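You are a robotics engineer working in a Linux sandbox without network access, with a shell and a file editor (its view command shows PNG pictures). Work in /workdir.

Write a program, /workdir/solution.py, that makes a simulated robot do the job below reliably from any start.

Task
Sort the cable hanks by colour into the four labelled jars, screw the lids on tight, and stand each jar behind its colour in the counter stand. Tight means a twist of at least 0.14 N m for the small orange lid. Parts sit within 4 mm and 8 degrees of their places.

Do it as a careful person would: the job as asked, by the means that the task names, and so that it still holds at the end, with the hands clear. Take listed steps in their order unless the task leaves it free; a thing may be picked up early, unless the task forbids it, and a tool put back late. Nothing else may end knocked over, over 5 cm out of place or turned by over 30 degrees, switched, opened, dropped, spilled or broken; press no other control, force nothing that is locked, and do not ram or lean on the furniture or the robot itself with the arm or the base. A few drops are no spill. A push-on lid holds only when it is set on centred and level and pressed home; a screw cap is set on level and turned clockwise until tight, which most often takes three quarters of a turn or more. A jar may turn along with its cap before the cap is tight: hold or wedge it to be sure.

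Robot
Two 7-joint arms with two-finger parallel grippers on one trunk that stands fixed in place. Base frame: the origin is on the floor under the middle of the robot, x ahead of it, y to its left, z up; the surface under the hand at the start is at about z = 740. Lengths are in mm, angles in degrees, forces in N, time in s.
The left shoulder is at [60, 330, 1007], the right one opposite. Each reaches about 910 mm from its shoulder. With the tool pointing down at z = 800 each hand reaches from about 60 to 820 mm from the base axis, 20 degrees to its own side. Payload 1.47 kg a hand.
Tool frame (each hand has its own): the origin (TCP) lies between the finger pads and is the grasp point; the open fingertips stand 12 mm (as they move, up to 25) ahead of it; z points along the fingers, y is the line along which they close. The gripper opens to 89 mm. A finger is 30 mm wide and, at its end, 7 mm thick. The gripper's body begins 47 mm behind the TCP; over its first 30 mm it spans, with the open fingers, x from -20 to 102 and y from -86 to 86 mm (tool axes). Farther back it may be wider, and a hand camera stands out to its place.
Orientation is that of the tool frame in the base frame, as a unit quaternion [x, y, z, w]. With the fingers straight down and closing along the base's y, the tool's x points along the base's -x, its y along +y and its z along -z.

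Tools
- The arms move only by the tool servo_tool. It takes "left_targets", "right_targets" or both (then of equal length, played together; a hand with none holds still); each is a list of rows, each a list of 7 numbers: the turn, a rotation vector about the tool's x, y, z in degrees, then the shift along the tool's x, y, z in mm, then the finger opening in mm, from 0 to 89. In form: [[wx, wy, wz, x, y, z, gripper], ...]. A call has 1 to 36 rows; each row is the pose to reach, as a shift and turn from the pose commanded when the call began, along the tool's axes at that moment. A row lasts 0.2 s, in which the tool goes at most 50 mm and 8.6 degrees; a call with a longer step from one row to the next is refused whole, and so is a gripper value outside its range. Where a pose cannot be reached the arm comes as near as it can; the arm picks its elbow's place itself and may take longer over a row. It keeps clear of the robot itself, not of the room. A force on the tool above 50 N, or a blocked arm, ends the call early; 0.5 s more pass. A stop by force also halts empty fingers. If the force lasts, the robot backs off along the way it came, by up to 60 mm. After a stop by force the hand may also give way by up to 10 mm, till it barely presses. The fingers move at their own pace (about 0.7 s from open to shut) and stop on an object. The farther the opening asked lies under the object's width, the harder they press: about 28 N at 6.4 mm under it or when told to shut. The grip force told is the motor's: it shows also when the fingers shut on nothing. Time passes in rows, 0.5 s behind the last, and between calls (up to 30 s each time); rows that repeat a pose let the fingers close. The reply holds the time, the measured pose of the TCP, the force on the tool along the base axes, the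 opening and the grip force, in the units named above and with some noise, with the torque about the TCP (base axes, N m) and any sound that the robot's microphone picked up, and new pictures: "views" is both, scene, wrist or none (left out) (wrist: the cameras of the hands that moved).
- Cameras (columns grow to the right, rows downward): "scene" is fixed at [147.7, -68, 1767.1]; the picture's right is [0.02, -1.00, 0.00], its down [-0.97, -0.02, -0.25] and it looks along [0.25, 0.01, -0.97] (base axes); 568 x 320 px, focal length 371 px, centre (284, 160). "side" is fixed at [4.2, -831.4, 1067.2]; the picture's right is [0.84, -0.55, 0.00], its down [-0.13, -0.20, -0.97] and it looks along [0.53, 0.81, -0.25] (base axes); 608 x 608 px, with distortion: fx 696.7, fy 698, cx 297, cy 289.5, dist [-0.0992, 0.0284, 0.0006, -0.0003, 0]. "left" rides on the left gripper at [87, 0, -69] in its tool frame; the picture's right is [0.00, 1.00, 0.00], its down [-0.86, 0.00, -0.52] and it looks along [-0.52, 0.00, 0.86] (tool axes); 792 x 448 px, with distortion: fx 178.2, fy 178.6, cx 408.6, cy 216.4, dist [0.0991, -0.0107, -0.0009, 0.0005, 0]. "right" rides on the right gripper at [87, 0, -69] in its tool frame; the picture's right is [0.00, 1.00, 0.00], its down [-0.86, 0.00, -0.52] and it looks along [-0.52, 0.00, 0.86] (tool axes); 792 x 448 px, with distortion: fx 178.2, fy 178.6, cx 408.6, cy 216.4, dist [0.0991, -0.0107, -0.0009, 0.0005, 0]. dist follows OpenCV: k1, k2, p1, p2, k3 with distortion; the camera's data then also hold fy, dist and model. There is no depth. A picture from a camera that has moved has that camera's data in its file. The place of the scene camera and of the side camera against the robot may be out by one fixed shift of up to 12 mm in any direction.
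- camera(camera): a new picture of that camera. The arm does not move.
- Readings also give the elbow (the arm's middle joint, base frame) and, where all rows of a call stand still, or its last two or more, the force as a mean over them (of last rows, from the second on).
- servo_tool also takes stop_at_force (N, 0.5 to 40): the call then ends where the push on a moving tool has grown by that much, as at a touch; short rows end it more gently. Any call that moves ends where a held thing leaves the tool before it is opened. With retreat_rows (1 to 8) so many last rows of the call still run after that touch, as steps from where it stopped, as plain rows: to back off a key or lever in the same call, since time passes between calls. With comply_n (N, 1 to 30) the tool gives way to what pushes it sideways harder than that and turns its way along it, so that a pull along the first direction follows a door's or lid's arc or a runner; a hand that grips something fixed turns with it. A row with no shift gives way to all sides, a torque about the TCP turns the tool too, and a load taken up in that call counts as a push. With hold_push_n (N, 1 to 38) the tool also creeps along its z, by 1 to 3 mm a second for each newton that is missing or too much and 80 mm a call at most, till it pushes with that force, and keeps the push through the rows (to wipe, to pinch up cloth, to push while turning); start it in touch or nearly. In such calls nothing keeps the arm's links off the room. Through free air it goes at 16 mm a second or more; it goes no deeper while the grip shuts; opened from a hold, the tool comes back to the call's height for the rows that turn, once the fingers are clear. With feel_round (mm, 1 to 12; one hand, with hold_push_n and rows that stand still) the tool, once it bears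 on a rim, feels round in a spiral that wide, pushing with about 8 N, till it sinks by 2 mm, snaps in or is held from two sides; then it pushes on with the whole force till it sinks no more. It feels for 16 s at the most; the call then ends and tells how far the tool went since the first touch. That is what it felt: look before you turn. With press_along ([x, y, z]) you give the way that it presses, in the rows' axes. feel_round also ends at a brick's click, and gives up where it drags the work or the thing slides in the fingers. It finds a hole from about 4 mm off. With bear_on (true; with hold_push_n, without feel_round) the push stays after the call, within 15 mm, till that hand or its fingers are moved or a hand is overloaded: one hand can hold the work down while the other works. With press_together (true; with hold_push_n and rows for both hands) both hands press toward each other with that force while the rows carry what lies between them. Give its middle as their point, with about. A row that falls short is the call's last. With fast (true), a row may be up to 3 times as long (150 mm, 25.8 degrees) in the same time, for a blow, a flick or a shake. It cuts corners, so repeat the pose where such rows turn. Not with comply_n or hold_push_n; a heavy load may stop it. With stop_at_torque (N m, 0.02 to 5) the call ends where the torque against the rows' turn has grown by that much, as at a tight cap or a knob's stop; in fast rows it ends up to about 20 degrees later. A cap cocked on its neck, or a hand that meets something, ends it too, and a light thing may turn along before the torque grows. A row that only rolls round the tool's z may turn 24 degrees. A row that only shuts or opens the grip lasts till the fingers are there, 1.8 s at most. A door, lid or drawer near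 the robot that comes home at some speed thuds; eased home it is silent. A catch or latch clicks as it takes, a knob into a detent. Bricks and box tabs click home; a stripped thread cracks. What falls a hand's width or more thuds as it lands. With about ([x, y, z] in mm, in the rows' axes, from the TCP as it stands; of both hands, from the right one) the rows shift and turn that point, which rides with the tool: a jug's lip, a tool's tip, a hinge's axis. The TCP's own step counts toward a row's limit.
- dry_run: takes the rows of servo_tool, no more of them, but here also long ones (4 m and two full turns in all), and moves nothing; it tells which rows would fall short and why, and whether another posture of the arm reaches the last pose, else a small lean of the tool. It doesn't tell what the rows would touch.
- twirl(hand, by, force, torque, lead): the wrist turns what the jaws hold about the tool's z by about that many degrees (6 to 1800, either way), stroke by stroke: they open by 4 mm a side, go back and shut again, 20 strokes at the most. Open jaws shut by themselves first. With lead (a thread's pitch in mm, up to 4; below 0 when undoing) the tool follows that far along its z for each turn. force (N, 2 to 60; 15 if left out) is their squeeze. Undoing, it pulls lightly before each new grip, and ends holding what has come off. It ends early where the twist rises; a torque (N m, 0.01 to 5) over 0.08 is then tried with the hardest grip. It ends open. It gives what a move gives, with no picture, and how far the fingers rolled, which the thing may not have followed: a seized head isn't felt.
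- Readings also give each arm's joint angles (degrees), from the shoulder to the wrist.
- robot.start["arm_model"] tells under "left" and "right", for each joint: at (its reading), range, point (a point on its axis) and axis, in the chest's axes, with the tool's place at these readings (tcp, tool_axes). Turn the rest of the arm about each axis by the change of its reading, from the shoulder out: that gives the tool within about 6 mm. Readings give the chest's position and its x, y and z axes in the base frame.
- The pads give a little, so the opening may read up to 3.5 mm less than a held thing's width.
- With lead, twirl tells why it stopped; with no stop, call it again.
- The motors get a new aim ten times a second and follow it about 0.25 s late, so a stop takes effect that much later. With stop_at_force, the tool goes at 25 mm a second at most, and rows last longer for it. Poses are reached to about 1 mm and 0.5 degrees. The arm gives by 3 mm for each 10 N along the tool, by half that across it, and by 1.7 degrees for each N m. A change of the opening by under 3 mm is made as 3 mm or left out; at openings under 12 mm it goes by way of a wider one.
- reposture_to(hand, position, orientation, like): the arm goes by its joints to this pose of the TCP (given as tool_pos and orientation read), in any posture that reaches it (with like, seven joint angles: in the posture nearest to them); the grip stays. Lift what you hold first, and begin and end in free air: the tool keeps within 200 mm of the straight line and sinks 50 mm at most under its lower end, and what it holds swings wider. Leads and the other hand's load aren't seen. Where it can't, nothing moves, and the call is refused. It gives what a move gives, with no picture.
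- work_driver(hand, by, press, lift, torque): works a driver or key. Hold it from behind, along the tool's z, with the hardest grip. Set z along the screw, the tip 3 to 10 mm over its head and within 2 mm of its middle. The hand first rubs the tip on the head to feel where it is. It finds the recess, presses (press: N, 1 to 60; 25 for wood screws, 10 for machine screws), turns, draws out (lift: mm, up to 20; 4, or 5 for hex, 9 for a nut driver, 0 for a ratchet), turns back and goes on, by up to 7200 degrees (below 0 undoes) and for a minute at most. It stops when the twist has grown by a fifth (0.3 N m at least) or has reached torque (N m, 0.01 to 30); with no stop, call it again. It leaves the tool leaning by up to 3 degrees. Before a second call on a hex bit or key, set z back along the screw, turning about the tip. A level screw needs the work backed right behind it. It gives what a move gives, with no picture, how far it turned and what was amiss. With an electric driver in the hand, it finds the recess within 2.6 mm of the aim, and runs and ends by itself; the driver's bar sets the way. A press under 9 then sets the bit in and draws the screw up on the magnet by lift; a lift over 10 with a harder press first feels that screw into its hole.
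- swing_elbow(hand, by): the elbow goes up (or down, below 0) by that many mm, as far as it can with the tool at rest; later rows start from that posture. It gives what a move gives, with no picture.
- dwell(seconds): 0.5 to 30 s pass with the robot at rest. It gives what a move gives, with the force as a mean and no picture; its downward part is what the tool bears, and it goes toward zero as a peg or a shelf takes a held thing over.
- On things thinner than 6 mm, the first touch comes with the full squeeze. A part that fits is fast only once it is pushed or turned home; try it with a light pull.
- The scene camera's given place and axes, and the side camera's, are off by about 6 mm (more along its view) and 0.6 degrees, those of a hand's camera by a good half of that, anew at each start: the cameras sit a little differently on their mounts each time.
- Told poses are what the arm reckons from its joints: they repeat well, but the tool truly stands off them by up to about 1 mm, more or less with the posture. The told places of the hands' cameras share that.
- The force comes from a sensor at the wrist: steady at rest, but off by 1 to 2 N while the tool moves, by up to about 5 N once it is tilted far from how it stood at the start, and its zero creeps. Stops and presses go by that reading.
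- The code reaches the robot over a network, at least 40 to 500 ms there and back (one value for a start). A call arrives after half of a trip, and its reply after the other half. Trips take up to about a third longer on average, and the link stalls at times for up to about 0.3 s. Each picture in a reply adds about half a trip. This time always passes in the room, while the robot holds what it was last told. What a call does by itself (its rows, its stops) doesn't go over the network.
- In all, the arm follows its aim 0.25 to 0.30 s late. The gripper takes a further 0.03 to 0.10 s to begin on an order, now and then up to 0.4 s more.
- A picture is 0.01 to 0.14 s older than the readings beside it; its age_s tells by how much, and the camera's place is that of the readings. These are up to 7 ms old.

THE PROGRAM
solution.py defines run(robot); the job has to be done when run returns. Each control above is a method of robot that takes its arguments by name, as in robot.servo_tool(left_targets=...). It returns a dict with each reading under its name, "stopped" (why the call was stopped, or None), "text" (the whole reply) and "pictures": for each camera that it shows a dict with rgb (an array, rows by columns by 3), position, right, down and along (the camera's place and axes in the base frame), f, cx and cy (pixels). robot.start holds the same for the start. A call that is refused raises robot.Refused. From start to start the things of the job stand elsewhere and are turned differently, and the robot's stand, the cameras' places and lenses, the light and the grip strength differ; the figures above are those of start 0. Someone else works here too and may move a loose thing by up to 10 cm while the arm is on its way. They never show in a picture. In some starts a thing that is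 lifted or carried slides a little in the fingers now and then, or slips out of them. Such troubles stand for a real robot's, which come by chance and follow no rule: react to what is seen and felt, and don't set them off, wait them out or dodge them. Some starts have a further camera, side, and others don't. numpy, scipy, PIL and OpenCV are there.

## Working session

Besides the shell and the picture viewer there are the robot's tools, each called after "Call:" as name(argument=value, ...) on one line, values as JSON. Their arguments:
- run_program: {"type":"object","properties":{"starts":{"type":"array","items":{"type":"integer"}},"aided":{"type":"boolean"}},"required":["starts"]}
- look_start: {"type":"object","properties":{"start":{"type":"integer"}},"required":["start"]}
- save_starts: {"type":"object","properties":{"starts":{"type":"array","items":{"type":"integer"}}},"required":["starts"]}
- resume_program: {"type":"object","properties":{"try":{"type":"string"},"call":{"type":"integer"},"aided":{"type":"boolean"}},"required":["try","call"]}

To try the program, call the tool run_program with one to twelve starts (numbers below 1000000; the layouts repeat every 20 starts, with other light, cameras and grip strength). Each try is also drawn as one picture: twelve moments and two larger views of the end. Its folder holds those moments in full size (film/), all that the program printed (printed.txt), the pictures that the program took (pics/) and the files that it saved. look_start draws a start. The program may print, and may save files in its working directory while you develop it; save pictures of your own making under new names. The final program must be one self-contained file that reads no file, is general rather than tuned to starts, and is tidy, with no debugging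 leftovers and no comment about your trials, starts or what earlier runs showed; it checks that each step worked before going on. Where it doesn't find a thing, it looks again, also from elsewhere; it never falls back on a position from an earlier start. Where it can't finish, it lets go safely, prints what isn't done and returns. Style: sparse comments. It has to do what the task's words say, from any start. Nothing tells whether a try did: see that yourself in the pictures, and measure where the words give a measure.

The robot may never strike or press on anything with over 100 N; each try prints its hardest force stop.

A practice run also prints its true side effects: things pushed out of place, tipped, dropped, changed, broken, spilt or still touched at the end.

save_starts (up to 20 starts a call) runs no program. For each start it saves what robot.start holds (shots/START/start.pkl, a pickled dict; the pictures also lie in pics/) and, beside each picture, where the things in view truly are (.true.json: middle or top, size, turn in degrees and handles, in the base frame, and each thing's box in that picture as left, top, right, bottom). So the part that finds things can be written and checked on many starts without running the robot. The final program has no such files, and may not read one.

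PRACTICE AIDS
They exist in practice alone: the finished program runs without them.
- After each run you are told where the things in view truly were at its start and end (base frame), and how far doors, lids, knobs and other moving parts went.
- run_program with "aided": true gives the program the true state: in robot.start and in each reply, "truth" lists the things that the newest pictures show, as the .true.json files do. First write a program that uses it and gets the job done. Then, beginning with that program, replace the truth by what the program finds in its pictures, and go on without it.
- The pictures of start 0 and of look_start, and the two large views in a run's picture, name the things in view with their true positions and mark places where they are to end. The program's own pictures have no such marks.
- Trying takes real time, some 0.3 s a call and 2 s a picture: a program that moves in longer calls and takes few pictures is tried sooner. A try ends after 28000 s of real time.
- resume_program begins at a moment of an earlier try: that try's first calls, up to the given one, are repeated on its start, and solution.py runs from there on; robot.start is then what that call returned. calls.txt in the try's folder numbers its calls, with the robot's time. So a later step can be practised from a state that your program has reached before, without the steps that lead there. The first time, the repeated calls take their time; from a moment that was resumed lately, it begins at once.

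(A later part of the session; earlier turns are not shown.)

```bash
cd /workdir; grep -n -B12 -A12 'PRINT' runs/015_start260/log.txt | cut -c1-400; grep -E 'STOCK|JARS|LIDS|HANKS|HOLD|SCREW' runs/015_start260/log.txt | cut -c1-200; echo; grep -n -B4 -A2 'PRINT' runs/015_start272/log.txt runs/015_start275/log.txt | cut -c1-420; grep -h 'would meet\|as far as' runs/01[45]*/log.txt | cut -c1-330 | grep -v '^4\|^5\|^6' | head -30
```

```text
301-204 t474.0 cap_jar/rest/unwind r [330.0 -555.2 1037.6 -0.1 -0.1] q [-7 -28 -26 129 -13 77 -28] F [0.0 0.4 -0.3] T [-0.07 -0.03 -0.01] w 80.4 
302-   HOLD 0.5s green left
303-205 t480.3 cap_jar/take_lid/go r [316.7 -123.6 874.3 120.1 0.0] q [40 -20 -1 153 -1 46 -81] F [0.2 0.3 -0.3] T [-0.06 -0.01 0.00] w 77.3 
304-206 t0.0 PIC take_lid-see_lid r
305-   SEE lid [315.9 -125.0 762.6] axis [-0.1 0.5] err [-0.1 0.9 -1.4] true tilt 0
306-207 t482.4 take_lid/grasp/go r [316.6 -125.8 801.8 120.0 0.0] q [40 -8 -2 158 -0 30 -81] F [0.1 0.3 -0.1] T [-0.05 -0.03 0.01] w 77.3 
307-208 t484.8 take_lid/grasp/go r [315.9 -124.8 770.5 120.0 0.0] q [40 -1 -1 158 -0 23 -81] F [0.3 0.5 0.0] T [-0.09 0.02 -0.01] w 77.3 
308-209 t486.3 take_lid/grasp/fingers r [315.7 -125.0 770.4 120.0 0.0] q [40 -1 -1 158 -0 23 -81] F [0.4 0.5 -0.1] T [-0.09 0.03 -0.01] w 58.8 
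309-210 t488.5 take_lid/rest/go r [314.7 -125.4 1037.5 120.0 0.0] q [41 -30 -2 133 -1 77 -80] F [0.7 0.7 -0.5] T [-0.11 0.07 -0.01] w 58.8 
310-      > small orange lid [315.0 -126.0 1024.0] yaw 83.0 tilt 0 rel [-1 -0 14]
311-211 t490.1 take_lid/rest/unwind r [381.4 -244.1 1042.4 85.2 0.5] q [27 -29 -9 132 -4 77 -66] F [-0.4 -8.1 0.9] T [0.84 -0.13 0.02] w 0.0 ['heard: thud', 'stopped (right hand): the held thing left the tool; the commanded pose is now the measured one']
312-      > small orange lid [365.0 -122.0 756.0] yaw -19.0 tilt 0 rel [118 -27 287]
313:PRINT Setback: something slipped out of the right hand.
314-212 t491.5 recover/withdraw/fingers r [379.5 -236.2 1041.9 86.2 0.5] q [27 -29 -9 132 -4 77 -66] F [0.2 0.6 0.0] T [-0.11 0.00 0.00] w 14.0 
315-213 t493.4 withdraw/rest/unwind r [329.4 -555.7 1038.0 0.1 0.2] q [-7 -28 -27 129 -12 77 -28] F [0.1 0.4 -0.1] T [-0.09 -0.01 -0.01] w 14.0 
316-214 t498.4 survey/sweep/go l [437.9 86.5 1023.1 102.0 -0.2] q [-8 -7 38 114 5 72 131] F [-0.1 0.2 0.3] T [-0.04 -0.02 0.02] w 75.6 
317-215 t0.0 PIC survey-sweep l
318-216 t502.4 survey/sweep/go l [437.8 84.9 1022.9 12.3 0.0] q [-1 -6 32 114 4 72 42] F [-0.2 0.1 0.2] T [-0.02 -0.03 0.01] w 75.6 
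319-217 t0.0 PIC survey-sweep l
320-218 t506.7 survey/sweep/go l [439.2 85.8 1023.3 -78.1 0.1] q [5 -6 27 114 3 72 -48] F [-0.3 0.1 0.1] T [-0.03 -0.05 0.01] w 75.6 
321-219 t0.0 PIC survey-sweep l
322-220 t510.8 survey/sweep/go l [439.0 85.1 1022.9 -167.5 -0.2] q [10 -6 22 114 2 72 -136] F [-0.1 0.3 -0.1] T [-0.05 -0.03 0.01] w 75.6 
323-221 t0.0 PIC survey-sweep l
324-222 t512.6 choose/rest/go l [438.7 85.4 1037.8 -167.5 -0.2] q [10 -6 22 112 2 74 -136] F [-0.3 0.6 0.3] T [-0.08 -0.05 0.01] w 75.6 
325-223 t516.4 choose/rest/unwind l [329.8 425.6 1038.2 -0.1 0.1] q [-5 -39 -11 138 -7 80 -12] F [-0.1 0.2 0.3] T [-0.03 -0.04 0.02] w 75.6 
   STOCK 9.9s mounts [-0.2 0.3 2.5 -0.1 0.2 0.1] [1.2 -0.1 2.0 0.1 0.0 0.0] [74 71 70] [76 72 69]
   JARS white[472.9 -259.5][-0.1 0.5] pink[473.2 130.7][0.2 0.7] green[418.7 -164.6][0.7 0.4] blue[418.8 35.8][0.8 0.8]
   LIDS [0.9 0.1 -0.5] [1.0 0.4 -0.3] [1.4 0.9 0.0] [1.1 1.0 -1.4]
   HANKS 8 p[2.0 -1.2]-2 b[1.0 -1.5]-2 g[3.5 -1.1]-2 b[1.4 -3.0]-2 w[-0.4 -1.6]-2 p[2.2 -3.3]-2 w[0.6 -2.9]-1 g[0.3 -2.8]-1
   STOCK 3.5s mounts [-0.2 0.3 2.5 -0.1 0.2 0.1] [1.2 -0.1 2.0 0.1 0.0 0.0] [74 71 70] [76 72 69]
   JARS white[473.2 -260.5][0.2 0.5] pink[473.4 130.7][0.4 0.7] green[423.3 -171.5][0.3 0.5] blue[418.8 35.3][0.8 0.3]
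   LIDS [1.0 0.1 -0.9] [1.0 0.2 -0.0] [1.0 1.0 -0.9] [1.6 1.0 -1.0]
   HANKS 0
   HOLD 0.6s pink right
   SCREWED pink 442 [473.0, 130.0, 883.0]
   HOLD 0.5s green left
   STOCK 4.2s mounts [-0.2 0.3 2.5 -0.1 0.2 0.1] [1.2 -0.1 2.0 0.1 0.0 0.0] [74 71 70] [76 72 69]
   JARS white[473.4 -260.5][0.4 0.5] pink[473.3 129.9][0.3 -0.1]L890 green[424.3 -172.1][0.3 -0.1] blue[419.0 35.5][1.0 0.5]
   LIDS [1.3 0.8 0.0] [1.4 0.1 -1.4] [0.5 -0.1 -1.3]
   HANKS 0
   HOLD 0.6s green left
   SCREWED green 446 [425.0, -173.0, 883.0]
   HOLD 6.7s blue left
   SCREWED blue 446 [463.0, -15.0, 883.0]
   HOLD 5.0s white left
   SCREWED white 446 [424.0, -290.0, 883.0]
   STOCK 4.1s mounts [-0.2 0.3 2.5 -0.1 0.2 0.1] [1.2 -0.1 2.0 0.1 0.0 0.0] [74 71 70] [76 72 69]
   JARS white[424.8 -287.4][0.8 2.6]L891 pink[473.5 129.7][0.5 -0.3]L890 green[425.4 -172.1][1.4 0.9]L891 blue[463.4 -14.0][0.4 1.0]L891
   LIDS
   HANKS 0
   STOCK 4.0s mounts [-0.2 0.3 2.5 -0.1 0.2 0.1] [1.2 -0.1 2.0 0.1 0.0 0.0] [74 71 70] [76 72 69]
   JARS white[549.6 50.3][1.6 0.3]L894P pink[548.9 -26.0][0.9 1.0]L895P green[548.6 -102.2][0.6 0.8]L895P blue[549.9 -178.0][0.9 0.0]L895P
   LIDS
   HANKS 0

runs/015_start272/log.txt-714-      > small orange lid [648.0 -29.0 891.0] yaw -29.0 tilt 0 rel [-1 -0 3]
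runs/015_start272/log.txt-715-483 t890.2 stand_jar/insert/go l [647.0 -30.2 893.7 -100.1 -0.1] q [27 51 9 53 -8 76 -66] F [0.5 0.0 0.9] T [0.03 0.04 0.02] w 58.8 ["stopped in row 2 (left hand): the force on the tool changed by as much as was asked; the commanded pose now lies on the row's line, as far along as the tool got"]
runs/015_start272/log.txt-716-484 t891.3 stand_jar/let_go/fingers l [647.1 -30.2 893.7 -100.1 -0.1] q [27 51 9 53 -8 76 -66] F [0.4 -0.4 0.4] T [0.04 0.06 0.01] w 71.7 
runs/015_start272/log.txt-717-485 t892.8 stand_jar/go l [647.5 -29.4 976.7 -100.1 0.2] q [30 61 9 22 -8 97 -67] F [0.8 -0.6 0.4] T [0.07 0.14 0.02] w 71.7 ['left hand out of reach, approached as far as the arm can: row 4 (row 4: the arm is stretched; short by 12.0 mm and 0.0 degrees)']
runs/015_start272/log.txt:718:PRINT Setback: the left arm fell short.
runs/015_start272/log.txt-719-486 t893.7 withdraw/rest/go l [645.9 -28.9 977.5 -100.1 0.1] q [30 62 8 21 -7 98 -67] F [0.5 -0.2 0.5] T [0.01 0.08 0.02] w 71.7 ['left hand out of reach, approached as far as the arm can: row 1 (row 1: the arm is stretched; short by 28.0 mm and 0.0 degrees)']
runs/015_start272/log.txt-720-487 t896.8 withdraw/rest/unwind l [329.4 575.3 1038.0 0.2 0.0] q [-7 -26 -29 127 -13 77 -30] F [0.5 -0.3 0.6] T [0.02 0.08 0.02] w 71.7 
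--
runs/015_start275/log.txt-457-332 t659.1 take_lid/grasp/go r [329.0 -150.3 803.3 160.0 0.2] q [50 -9 -17 158 -5 31 -123] F [0.4 0.2 -0.2] T [-0.04 0.07 0.00] w 77.2 
runs/015_start275/log.txt-458-      > small orange lid [329.0 -154.0 756.0] yaw -180.0 tilt 0 rel [-1 -3 47]
runs/015_start275/log.txt-459-333 t661.2 take_lid/grasp/go r [329.0 -149.0 780.5 160.1 0.1] q [50 -4 -17 159 -3 26 -124] F [0.2 0.2 0.8] T [-0.05 0.09 -0.01] w 77.6 ["stopped in row 7 (right hand): the force on the tool changed by as much as was asked; the commanded pose now lies on the row's line, as far along as the tool got"]
runs/015_start275/log.txt-460-      > small orange lid [346.0 -206.0 756.0] yaw 180.0 tilt 0 rel [-35 -48 24]
runs/015_start275/log.txt:461:PRINT Setback: the right hand met something on its way down.
runs/015_start275/log.txt-462-334 t663.2 withdraw/rest/go r [327.8 -149.0 1038.0 160.0 -0.1] q [48 -32 -11 134 -6 77 -120] F [0.5 0.0 0.1] T [0.00 0.06 -0.01] w 77.2 
runs/015_start275/log.txt-463-335 t666.1 withdraw/rest/unwind r [330.1 -505.2 1038.1 -0.0 -0.0] q [-7 -33 -20 133 -11 78 -22] F [0.3 0.1 -0.4] T [-0.03 0.05 0.00] w 77.2 
```

```bash
cd /workdir; grep -n -B135 -A3 'PRINT Setback: what' runs/015_start270/log.txt | sed 's/q \[[^]]*\]//; s/\["stopped.*/STOP/; s/\[.stopped.*/STOP/' | cut -c1-170
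```

```text
224-139 t337.8 cap_jar/rest/go r [538.4 -215.2 1037.7 148.3 -0.0]  F [-0.1 0.1 -0.4] T [-0.01 -0.01 0.01] w 48.0 
225-140 t341.1 cap_jar/rest/unwind r [329.1 -554.7 1037.9 -0.1 0.2]  F [-0.2 0.1 -0.5] T [-0.02 -0.02 0.01] w 48.0 
226-   HOLD 0.8s pink right
227-141 t348.8 cap_jar/take_lid/go l [431.1 88.7 871.1 -159.9 -0.1]  F [-0.2 -0.2 0.3] T [0.03 -0.04 0.00] w 77.6 
228-142 t0.0 PIC take_lid-see_lid l
229-   SEE lid [430.2 89.0 761.1] axis [0.0 0.2] err [-0.8 -0.1 -2.9] true tilt 0
230-143 t350.8 take_lid/grasp/go l [430.7 89.0 802.2 -159.9 -0.1]  F [-0.2 -0.1 0.3] T [0.01 -0.05 0.01] w 77.6 
231-144 t353.1 take_lid/grasp/go l [429.7 89.0 769.7 -160.3 -0.2]  F [-0.1 -0.1 0.3] T [0.02 -0.02 0.00] w 77.6 
232-145 t354.7 take_lid/grasp/fingers l [429.3 89.2 769.8 -160.3 -0.2]  F [-0.1 0.1 0.3] T [0.00 -0.02 0.00] w 58.8 
233-146 t356.8 take_lid/rest/go l [430.0 90.2 1036.9 -160.3 0.2]  F [-0.3 0.0 -0.5] T [0.01 -0.04 0.00] w 58.8 
234-      > small orange lid [431.0 90.0 1023.0] yaw 4.0 tilt 0 rel [-1 -1 14]
235-147 t360.1 take_lid/rest/unwind l [329.4 424.9 1037.9 0.1 -0.1]  F [-0.4 0.1 0.3] T [-0.01 -0.06 0.00] w 58.4 
236-      > small orange lid [329.0 425.0 1012.0] yaw 171.0 tilt 1 rel [-0 -0 26]
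237-148 t365.4 cap_jar/hold_jar/go r [521.3 150.7 1002.3 -22.0 14.9]  F [-0.2 0.4 -0.4] T [-0.06 -0.06 0.01] w 80.0 
238-149 t0.0 PIC hold_jar-see_jar r
239-   SEE jar pink [573.2 129.9] err [0.2 -0.1]
240-150 t369.4 cap_jar/hold_jar/go r [566.9 132.3 917.5 -22.3 79.7]  F [0.6 0.6 -1.7] T [-0.07 -0.20 -0.09] w 80.0 
241-151 t374.5 cap_jar/hold_jar/go r [568.2 131.7 815.3 -22.1 80.0]  F [0.4 0.4 -1.4] T [-0.06 -0.18 -0.04] w 80.0 
242-152 t376.6 cap_jar/hold_jar/fingers r [568.1 131.9 815.5 -21.9 80.0]  F [0.3 0.4 -1.5] T [-0.07 -0.20 -0.04] w 53.2 
243-      > pink cable hank [573.0 144.0 809.0] yaw 95.0 tilt 175 rel [-6 -13 1]
244-      > pink cable hank [579.0 123.0 806.0] yaw -91.0 tilt 11 rel [-7 4 15]
245-153 t379.6 cap_jar/seat_lid/go l [503.1 100.2 1004.2 23.1 -0.0]  F [-0.3 0.1 0.2] T [0.00 -0.04 0.00] w 58.4 
246-      > small orange lid [502.0 100.0 978.0] yaw -166.0 tilt 0 rel [-1 -0 26]
247-154 t0.0 PIC seat_lid-see_jar l
248-   SEE jar pink [572.4 129.6] err [-0.6 -0.4]
249-155 t382.0 seat_lid/level_load/go l [573.5 129.8 948.2 22.6 0.2]  F [-0.1 0.2 0.3] T [-0.03 -0.01 0.00] w 58.4 
250-      > small orange lid [573.0 130.0 922.0] yaw -166.0 tilt 1 rel [-0 -0 26]
251-156 t0.0 PIC level_load-see_lid l
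252-   SEE lid [576.8 130.4 937.3] axis [3.6 0.9] err [4.3 1.3 8.3] true tilt 1
253-157 t383.7 seat_lid/level_load/go l [571.2 129.8 947.1 23.1 3.5]  F [-0.1 0.3 0.0] T [-0.02 -0.03 0.00] w 58.4 
254-      > small orange lid [572.0 130.0 921.0] yaw -166.0 tilt 3 rel [-1 0 26]
255-158 t0.0 PIC level_load-see_lid l
256-   SEE lid [575.9 131.3 936.8] axis [2.5 0.5] err [3.5 1.3 7.8] true tilt 3
257-159 t385.6 insert/settle/go l [569.0 127.3 921.6 23.2 3.7]  F [-0.5 0.2 4.6] T [0.05 -0.06 0.01] w 58.4 
258-      > small orange lid [570.0 128.0 895.0] yaw -166.0 tilt 4 rel [-1 -0 27]
259-160 t386.8 insert/settle/go l [568.6 127.6 921.3 22.7 4.2]  F [-0.1 0.0 7.3] T [0.11 -0.09 0.00] w 58.4 
260-161 t388.4 seat_lid/insert/feel l [568.3 127.6 921.2 22.7 4.2]  F [0.0 0.1 7.0] T [0.12 -0.10 0.01] w 58.4 
261-162 t389.7 seat_lid/insert/go l [568.0 127.8 921.6 22.7 4.0]  F [0.3 0.4 2.3] T [-0.05 -0.08 0.01] w 58.4 STOP
262-163 t391.2 seat_lid/insert/feel l [567.0 127.9 921.7 22.6 3.8]  F [0.2 -0.4 4.9] T [-0.09 -0.16 0.01] w 58.4 
263-164 t392.4 seat_lid/insert/go l [567.8 127.3 921.7 22.6 4.1]  F [-1.7 0.4 9.3] T [-0.04 -0.13 0.01] w 58.4 
264-165 t393.5 insert/settle/go l [568.7 126.7 921.0 23.1 3.8]  F [-1.8 0.9 13.8] T [0.05 -0.13 0.00] w 58.4 
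265-166 t394.6 insert/settle/go l [568.2 126.8 920.4 23.0 4.0]  F [-2.3 0.5 16.1] T [0.18 -0.14 -0.01] w 58.4 
266-      > small orange lid [570.0 127.0 894.0] yaw -166.0 tilt 7 rel [-0 1 26]
267-167 t396.1 seat_lid/insert/feel l [568.7 128.2 913.3 23.2 3.4]  F [2.8 0.5 6.3] T [0.01 -0.03 0.01] w 58.4 
268-      > pink labelled jar [572.0 130.0 818.0] yaw -66.0 tilt 1 rel [-2 0 95]
269-      > pink cable hank [572.0 144.0 809.0] yaw 96.0 tilt 176 rel [3 -13 105]
270-      > small orange lid [570.0 129.0 890.0] yaw -167.0 tilt 7 rel [0 -0 23]
271-168 t397.5 seat_lid/insert/go l [567.9 129.0 912.9 23.0 3.6]  F [1.6 0.3 0.7] T [0.03 -0.08 0.00] w 58.4 STOP
272-      > pink cable hank [569.0 143.0 809.0] yaw 108.0 tilt 177 rel [-0 -12 104]
273-      > small orange lid [569.0 130.0 889.0] yaw -167.0 tilt 4 rel [-0 -0 24]
274-169 t399.0 seat_lid/insert/feel l [568.1 128.4 912.4 23.0 3.6]  F [2.0 1.3 4.4] T [-0.04 -0.12 0.01] w 58.4 
275-170 t400.2 seat_lid/insert/go l [566.8 128.7 914.2 23.0 3.3]  F [2.4 0.7 -1.0] T [0.04 -0.06 0.00] w 58.4 
276-      > small orange lid [568.0 129.0 891.0] yaw -167.0 tilt 4 rel [-0 0 23]
277-171 t402.1 insert/settle/go l [569.2 126.7 918.9 23.0 3.8]  F [-1.7 0.6 0.4] T [0.02 0.00 0.02] w 58.4 
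278-      > pink labelled jar [573.0 129.0 818.0] yaw -66.0 tilt 1 rel [-2 -1 101]
279-      > pink cable hank [571.0 143.0 809.0] yaw 108.0 tilt 177 rel [1 -14 110]
280-      > pink cable hank [579.0 124.0 807.0] yaw -82.0 tilt 10 rel [1 6 112]
281-      > small orange lid [571.0 127.0 895.0] yaw -167.0 tilt 4 rel [0 0 24]
282-172 t403.6 seat_lid/insert/feel l [569.3 126.8 918.9 23.0 3.8]  F [-1.4 1.0 0.2] T [0.01 0.03 0.01] w 58.4 
283-173 t405.1 seat_lid/insert/go l [569.4 126.5 918.7 23.0 3.8]  F [-0.5 0.4 0.6] T [0.05 0.00 0.00] w 58.4 STOP
284-174 t406.7 seat_lid/insert/feel l [569.7 126.8 918.3 23.0 3.9]  F [-1.6 0.7 6.1] T [0.19 0.10 0.02] w 58.4 
285-175 t407.8 seat_lid/insert/go l [569.3 126.8 918.5 22.7 3.8]  F [-1.4 1.0 5.2] T [0.14 0.04 0.01] w 58.4 
286-176 t409.1 insert/settle/go l [569.3 126.9 918.5 22.7 3.8]  F [-1.1 1.0 5.8] T [0.15 0.02 0.00] w 58.4 
287-177 t410.6 seat_lid/insert/feel l [569.2 126.8 918.5 22.7 3.8]  F [-1.1 1.0 5.8] T [0.14 0.02 0.00] w 58.4 
288-178 t412.0 seat_lid/insert/go l [569.2 126.8 918.6 22.7 3.6]  F [0.6 -0.2 1.2] T [0.06 -0.05 -0.02] w 58.4 STOP
289-179 t413.6 seat_lid/insert/feel l [569.5 126.6 918.2 22.8 3.6]  F [-0.7 0.2 6.0] T [0.18 0.03 0.01] w 58.4 
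290-180 t414.7 seat_lid/insert/go l [569.5 126.6 918.2 22.8 3.6]  F [-0.7 0.2 6.0] T [0.16 0.02 0.01] w 58.4 
291-181 t415.9 insert/settle/go l [569.0 126.9 918.4 22.8 3.8]  F [0.5 -0.5 4.1] T [0.08 0.01 -0.01] w 58.4 
292-182 t417.1 insert/settle/go l [569.1 127.3 918.5 23.1 3.7]  F [1.1 -1.8 4.5] T [0.08 -0.04 -0.04] w 58.4 
293-183 t418.6 seat_lid/insert/feel l [569.1 127.5 918.3 23.1 3.7]  F [1.1 -1.5 3.8] T [0.02 -0.16 -0.07] w 58.4 
294-184 t420.0 seat_lid/insert/go l [569.0 127.6 917.5 23.2 3.9]  F [0.9 -0.3 0.6] T [0.03 -0.07 -0.01] w 58.4 STOP
295-      > small orange lid [571.0 128.0 894.0] yaw -167.0 tilt 5 rel [0 0 24]
296-185 t421.5 seat_lid/insert/feel l [568.9 128.1 917.0 23.2 3.6]  F [1.5 -0.2 4.0] T [0.13 -0.15 -0.02] w 58.4 
297-186 t422.6 seat_lid/insert/go l [568.8 128.1 917.1 23.2 3.5]  F [1.4 -0.3 3.2] T [0.12 -0.15 -0.01] w 58.4 
298-187 t423.8 insert/settle/go l [567.7 128.8 917.1 22.6 4.0]  F [2.1 -0.8 0.9] T [-0.03 -0.16 -0.02] w 58.4 
299-      > small orange lid [569.0 130.0 894.0] yaw -167.0 tilt 6 rel [0 -1 23]
300-188 t424.9 insert/settle/go l [567.8 128.7 917.5 23.4 3.1]  F [2.2 -0.4 -0.6] T [-0.01 -0.09 -0.02] w 58.4 
301-189 t426.4 seat_lid/insert/feel l [567.9 129.1 918.1 23.4 3.1]  F [1.5 -0.3 -0.5] T [0.00 -0.09 -0.01] w 58.4 
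302-190 t428.1 seat_lid/insert/go l [568.5 129.0 912.6 22.9 3.6]  F [0.6 -0.1 0.4] T [-0.02 -0.05 0.00] w 58.4 STOP
303-      > pink cable hank [568.0 142.0 809.0] yaw 119.0 tilt 177 rel [-2 -12 104]
304-      > small orange lid [570.0 130.0 889.0] yaw -167.0 tilt 5 rel [0 -0 24]
305-191 t429.7 seat_lid/insert/feel l [569.0 128.7 912.2 23.0 3.6]  F [-0.5 0.9 5.7] T [-0.08 0.02 0.00] w 58.4 
306-192 t430.8 seat_lid/insert/go l [567.8 128.9 914.4 23.0 3.5]  F [0.0 0.7 0.2] T [-0.01 -0.07 0.00] w 58.4 
307-      > small orange lid [569.0 130.0 891.0] yaw -167.0 tilt 5 rel [0 -0 23]
308-193 t432.0 insert/settle/go l [567.7 127.3 919.4 22.8 3.7]  F [-0.5 -0.5 0.7] T [0.01 -0.03 0.01] w 58.4 
309-      > small orange lid [570.0 128.0 896.0] yaw -167.0 tilt 5 rel [1 0 24]
310-194 t433.2 insert/settle/go l [568.3 129.2 917.3 22.8 3.9]  F [-0.4 -0.1 0.0] T [0.02 -0.06 0.00] w 58.4 
311-      > small orange lid [570.0 130.0 894.0] yaw -167.0 tilt 5 rel [0 -0 23]
312-195 t434.8 seat_lid/insert/feel l [568.4 128.9 917.6 22.8 3.9]  F [-0.3 -0.1 0.3] T [0.02 -0.04 0.00] w 58.4 
313-196 t436.5 seat_lid/insert/go l [568.5 129.1 913.2 22.8 3.9]  F [-0.3 0.0 0.2] T [0.01 -0.04 0.00] w 58.4 STOP
314-      > small orange lid [570.0 130.0 890.0] yaw -167.0 tilt 5 rel [0 -0 23]
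315-197 t438.0 seat_lid/insert/feel l [568.7 128.6 912.5 22.8 4.0]  F [-0.4 0.5 4.6] T [0.02 0.03 -0.01] w 58.4 
316-198 t439.1 seat_lid/insert/go l [567.9 128.9 914.3 22.9 3.6]  F [0.2 0.1 0.1] T [0.02 -0.05 0.00] w 58.4 
317-      > small orange lid [569.0 129.0 891.0] yaw -167.0 tilt 4 rel [-0 0 23]
318-199 t440.3 insert/settle/go l [567.6 127.4 918.9 22.8 4.0]  F [-0.3 0.0 0.1] T [0.01 -0.04 0.00] w 58.4 
319-      > small orange lid [569.0 128.0 895.0] yaw -167.0 tilt 5 rel [-0 -0 24]
320-200 t441.4 insert/settle/go l [567.8 128.3 918.5 23.2 3.3]  F [0.2 0.0 0.2] T [-0.04 -0.05 -0.01] w 58.4 
321-201 t443.0 seat_lid/insert/feel l [567.7 128.5 918.6 23.2 3.6]  F [-0.1 0.1 0.0] T [-0.02 -0.04 0.00] w 58.4 
322-202 t444.4 seat_lid/insert/go l [567.6 128.5 917.5 23.1 3.6]  F [-0.3 0.1 -0.1] T [0.00 -0.05 0.00] w 58.4 STOP
323-      > small orange lid [570.0 129.0 894.0] yaw -167.0 tilt 5 rel [1 0 24]
324-203 t445.9 seat_lid/insert/feel l [567.6 128.5 912.4 23.2 3.6]  F [0.5 0.8 2.9] T [0.02 0.03 0.00] w 58.4 
325-      > small orange lid [569.0 129.0 889.0] yaw -167.0 tilt 5 rel [0 0 23]
326-204 t447.0 seat_lid/insert/go l [567.3 128.5 916.5 23.1 3.6]  F [-0.3 0.0 0.1] T [0.01 -0.04 0.00] w 58.4 
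327-      > small orange lid [569.0 129.0 893.0] yaw -167.0 tilt 5 rel [0 0 24]
328-205 t448.2 insert/settle/go l [567.5 128.4 918.8 23.2 3.6]  F [-0.2 0.1 0.0] T [-0.01 -0.04 0.00] w 58.4 
329-      > small orange lid [569.0 129.0 896.0] yaw -167.0 tilt 5 rel [0 -0 23]
330-206 t449.4 insert/settle/go l [566.3 127.3 918.4 22.6 3.9]  F [-0.1 0.1 0.1] T [-0.01 -0.04 0.00] w 58.4 
331-207 t450.9 seat_lid/insert/feel l [566.4 127.4 918.4 22.6 3.8]  F [0.0 0.1 0.1] T [-0.01 -0.03 0.00] w 58.4 
332-208 t452.3 seat_lid/insert/go l [566.7 127.3 918.2 22.6 3.8]  F [-0.5 -0.1 0.9] T [0.03 -0.03 0.00] w 58.4 STOP
333-209 t453.9 seat_lid/insert/feel l [566.8 127.2 918.0 22.6 4.0]  F [-0.6 0.1 4.5] T [0.14 0.03 0.02] w 58.4 
334-210 t455.0 seat_lid/insert/go l [566.7 127.3 918.2 22.7 4.0]  F [-0.5 0.2 4.6] T [0.14 -0.03 0.01] w 58.4 
335-211 t456.1 insert/settle/go l [566.7 127.9 918.4 22.6 3.5]  F [0.0 -0.7 4.5] T [0.12 -0.01 0.00] w 58.4 
336-212 t457.3 insert/settle/go l [566.6 128.8 917.9 23.1 3.7]  F [0.4 -1.3 3.6] T [0.02 -0.08 -0.02] w 58.4 
337-213 t458.8 seat_lid/insert/feel l [566.5 129.0 917.6 23.1 3.8]  F [0.5 -1.0 3.4] T [0.00 -0.12 -0.03] w 58.4 
338-214 t460.4 seat_lid/insert/go l [566.5 129.3 912.8 23.2 3.6]  F [1.2 -0.8 0.7] T [0.00 -0.09 0.00] w 58.4 STOP
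339-      > pink labelled jar [571.0 130.0 819.0] yaw -65.0 tilt 2 rel [-2 1 94]
340-      > small orange lid [568.0 130.0 889.0] yaw -167.0 tilt 5 rel [0 -0 24]
341-215 t461.9 seat_lid/insert/feel l [567.0 128.9 912.5 23.2 3.6]  F [0.4 0.2 5.8] T [-0.03 -0.01 0.00] w 58.4 
342-216 t463.8 seat_lid/insert/go l [566.3 129.9 915.0 23.1 3.5]  F [0.5 -0.7 -0.5] T [-0.07 -0.05 -0.01] w 58.4 
343-      > small orange lid [568.0 130.0 892.0] yaw -167.0 tilt 5 rel [0 1 23]
344-217 t464.9 insert/settle/go l [565.9 128.0 918.7 23.2 3.6]  F [0.3 0.2 0.0] T [0.01 -0.04 0.00] w 58.4 
345-      > small orange lid [568.0 129.0 895.0] yaw -167.0 tilt 5 rel [1 -0 24]
346-218 t466.4 seat_lid/insert/feel l [565.9 128.1 918.7 23.1 3.5]  F [0.0 0.2 -0.1] T [-0.02 -0.06 -0.01] w 58.4 
347-219 t467.9 seat_lid/insert/go l [566.2 128.0 918.4 23.2 3.6]  F [0.3 0.5 1.1] T [-0.03 -0.08 -0.01] w 58.4 STOP
348-220 t469.4 seat_lid/insert/feel l [566.4 127.8 917.6 23.1 3.9]  F [0.1 0.5 4.1] T [0.05 -0.12 0.00] w 58.4 
349-221 t470.5 seat_lid/insert/go l [566.2 127.8 917.7 23.1 3.8]  F [0.4 0.4 3.3] T [0.05 -0.12 0.00] w 58.4 
350-222 t471.7 insert/settle/go l [565.6 128.4 917.8 22.6 4.1]  F [1.5 -0.7 2.2] T [-0.02 -0.12 -0.03] w 58.4 
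351-223 t472.8 insert/settle/go l [566.5 128.7 917.9 22.9 3.3]  F [-0.9 -1.1 3.2] T [0.00 -0.13 -0.02] w 58.4 
352-224 t474.3 seat_lid/insert/feel l [566.6 129.1 917.5 23.0 3.3]  F [-0.8 -1.2 2.5] T [0.03 -0.09 -0.02] w 58.4 
353-225 t476.0 seat_lid/insert/go l [567.0 129.2 912.6 23.1 3.6]  F [-0.3 -0.1 0.8] T [0.01 -0.06 0.00] w 58.4 STOP
354-      > pink labelled jar [571.0 130.0 819.0] yaw -65.0 tilt 2 rel [-2 1 94]
355-      > small orange lid [569.0 130.0 889.0] yaw -167.0 tilt 5 rel [1 0 24]
356-226 t477.6 seat_lid/insert/feel l [566.9 129.1 912.4 23.1 3.8]  F [0.3 0.1 4.1] T [-0.06 -0.10 -0.01] w 58.4 
357-227 t478.7 seat_lid/insert/go l [566.8 128.9 914.1 23.1 3.6]  F [-0.4 -0.1 -0.1] T [0.02 -0.06 0.00] w 58.4 
358-      > small orange lid [569.0 130.0 891.0] yaw -167.0 tilt 5 rel [1 -0 23]
359:PRINT Setback: what the left hand holds does not go into its place.
360-228 t480.2 withdraw/rest/go l [566.5 129.6 1037.9 23.1 3.3]  F [0.1 0.0 -0.2] T [0.02 0.01 -0.01] w 58.4 
361-      > small orange lid [568.0 130.0 1015.0] yaw -167.0 tilt 4 rel [0 0 23]
362-229 t483.3 withdraw/rest/unwind l [330.6 424.8 1038.4 0.2 0.2]  F [-0.2 0.1 0.1] T [-0.01 -0.03 0.00] w 58.4 
```

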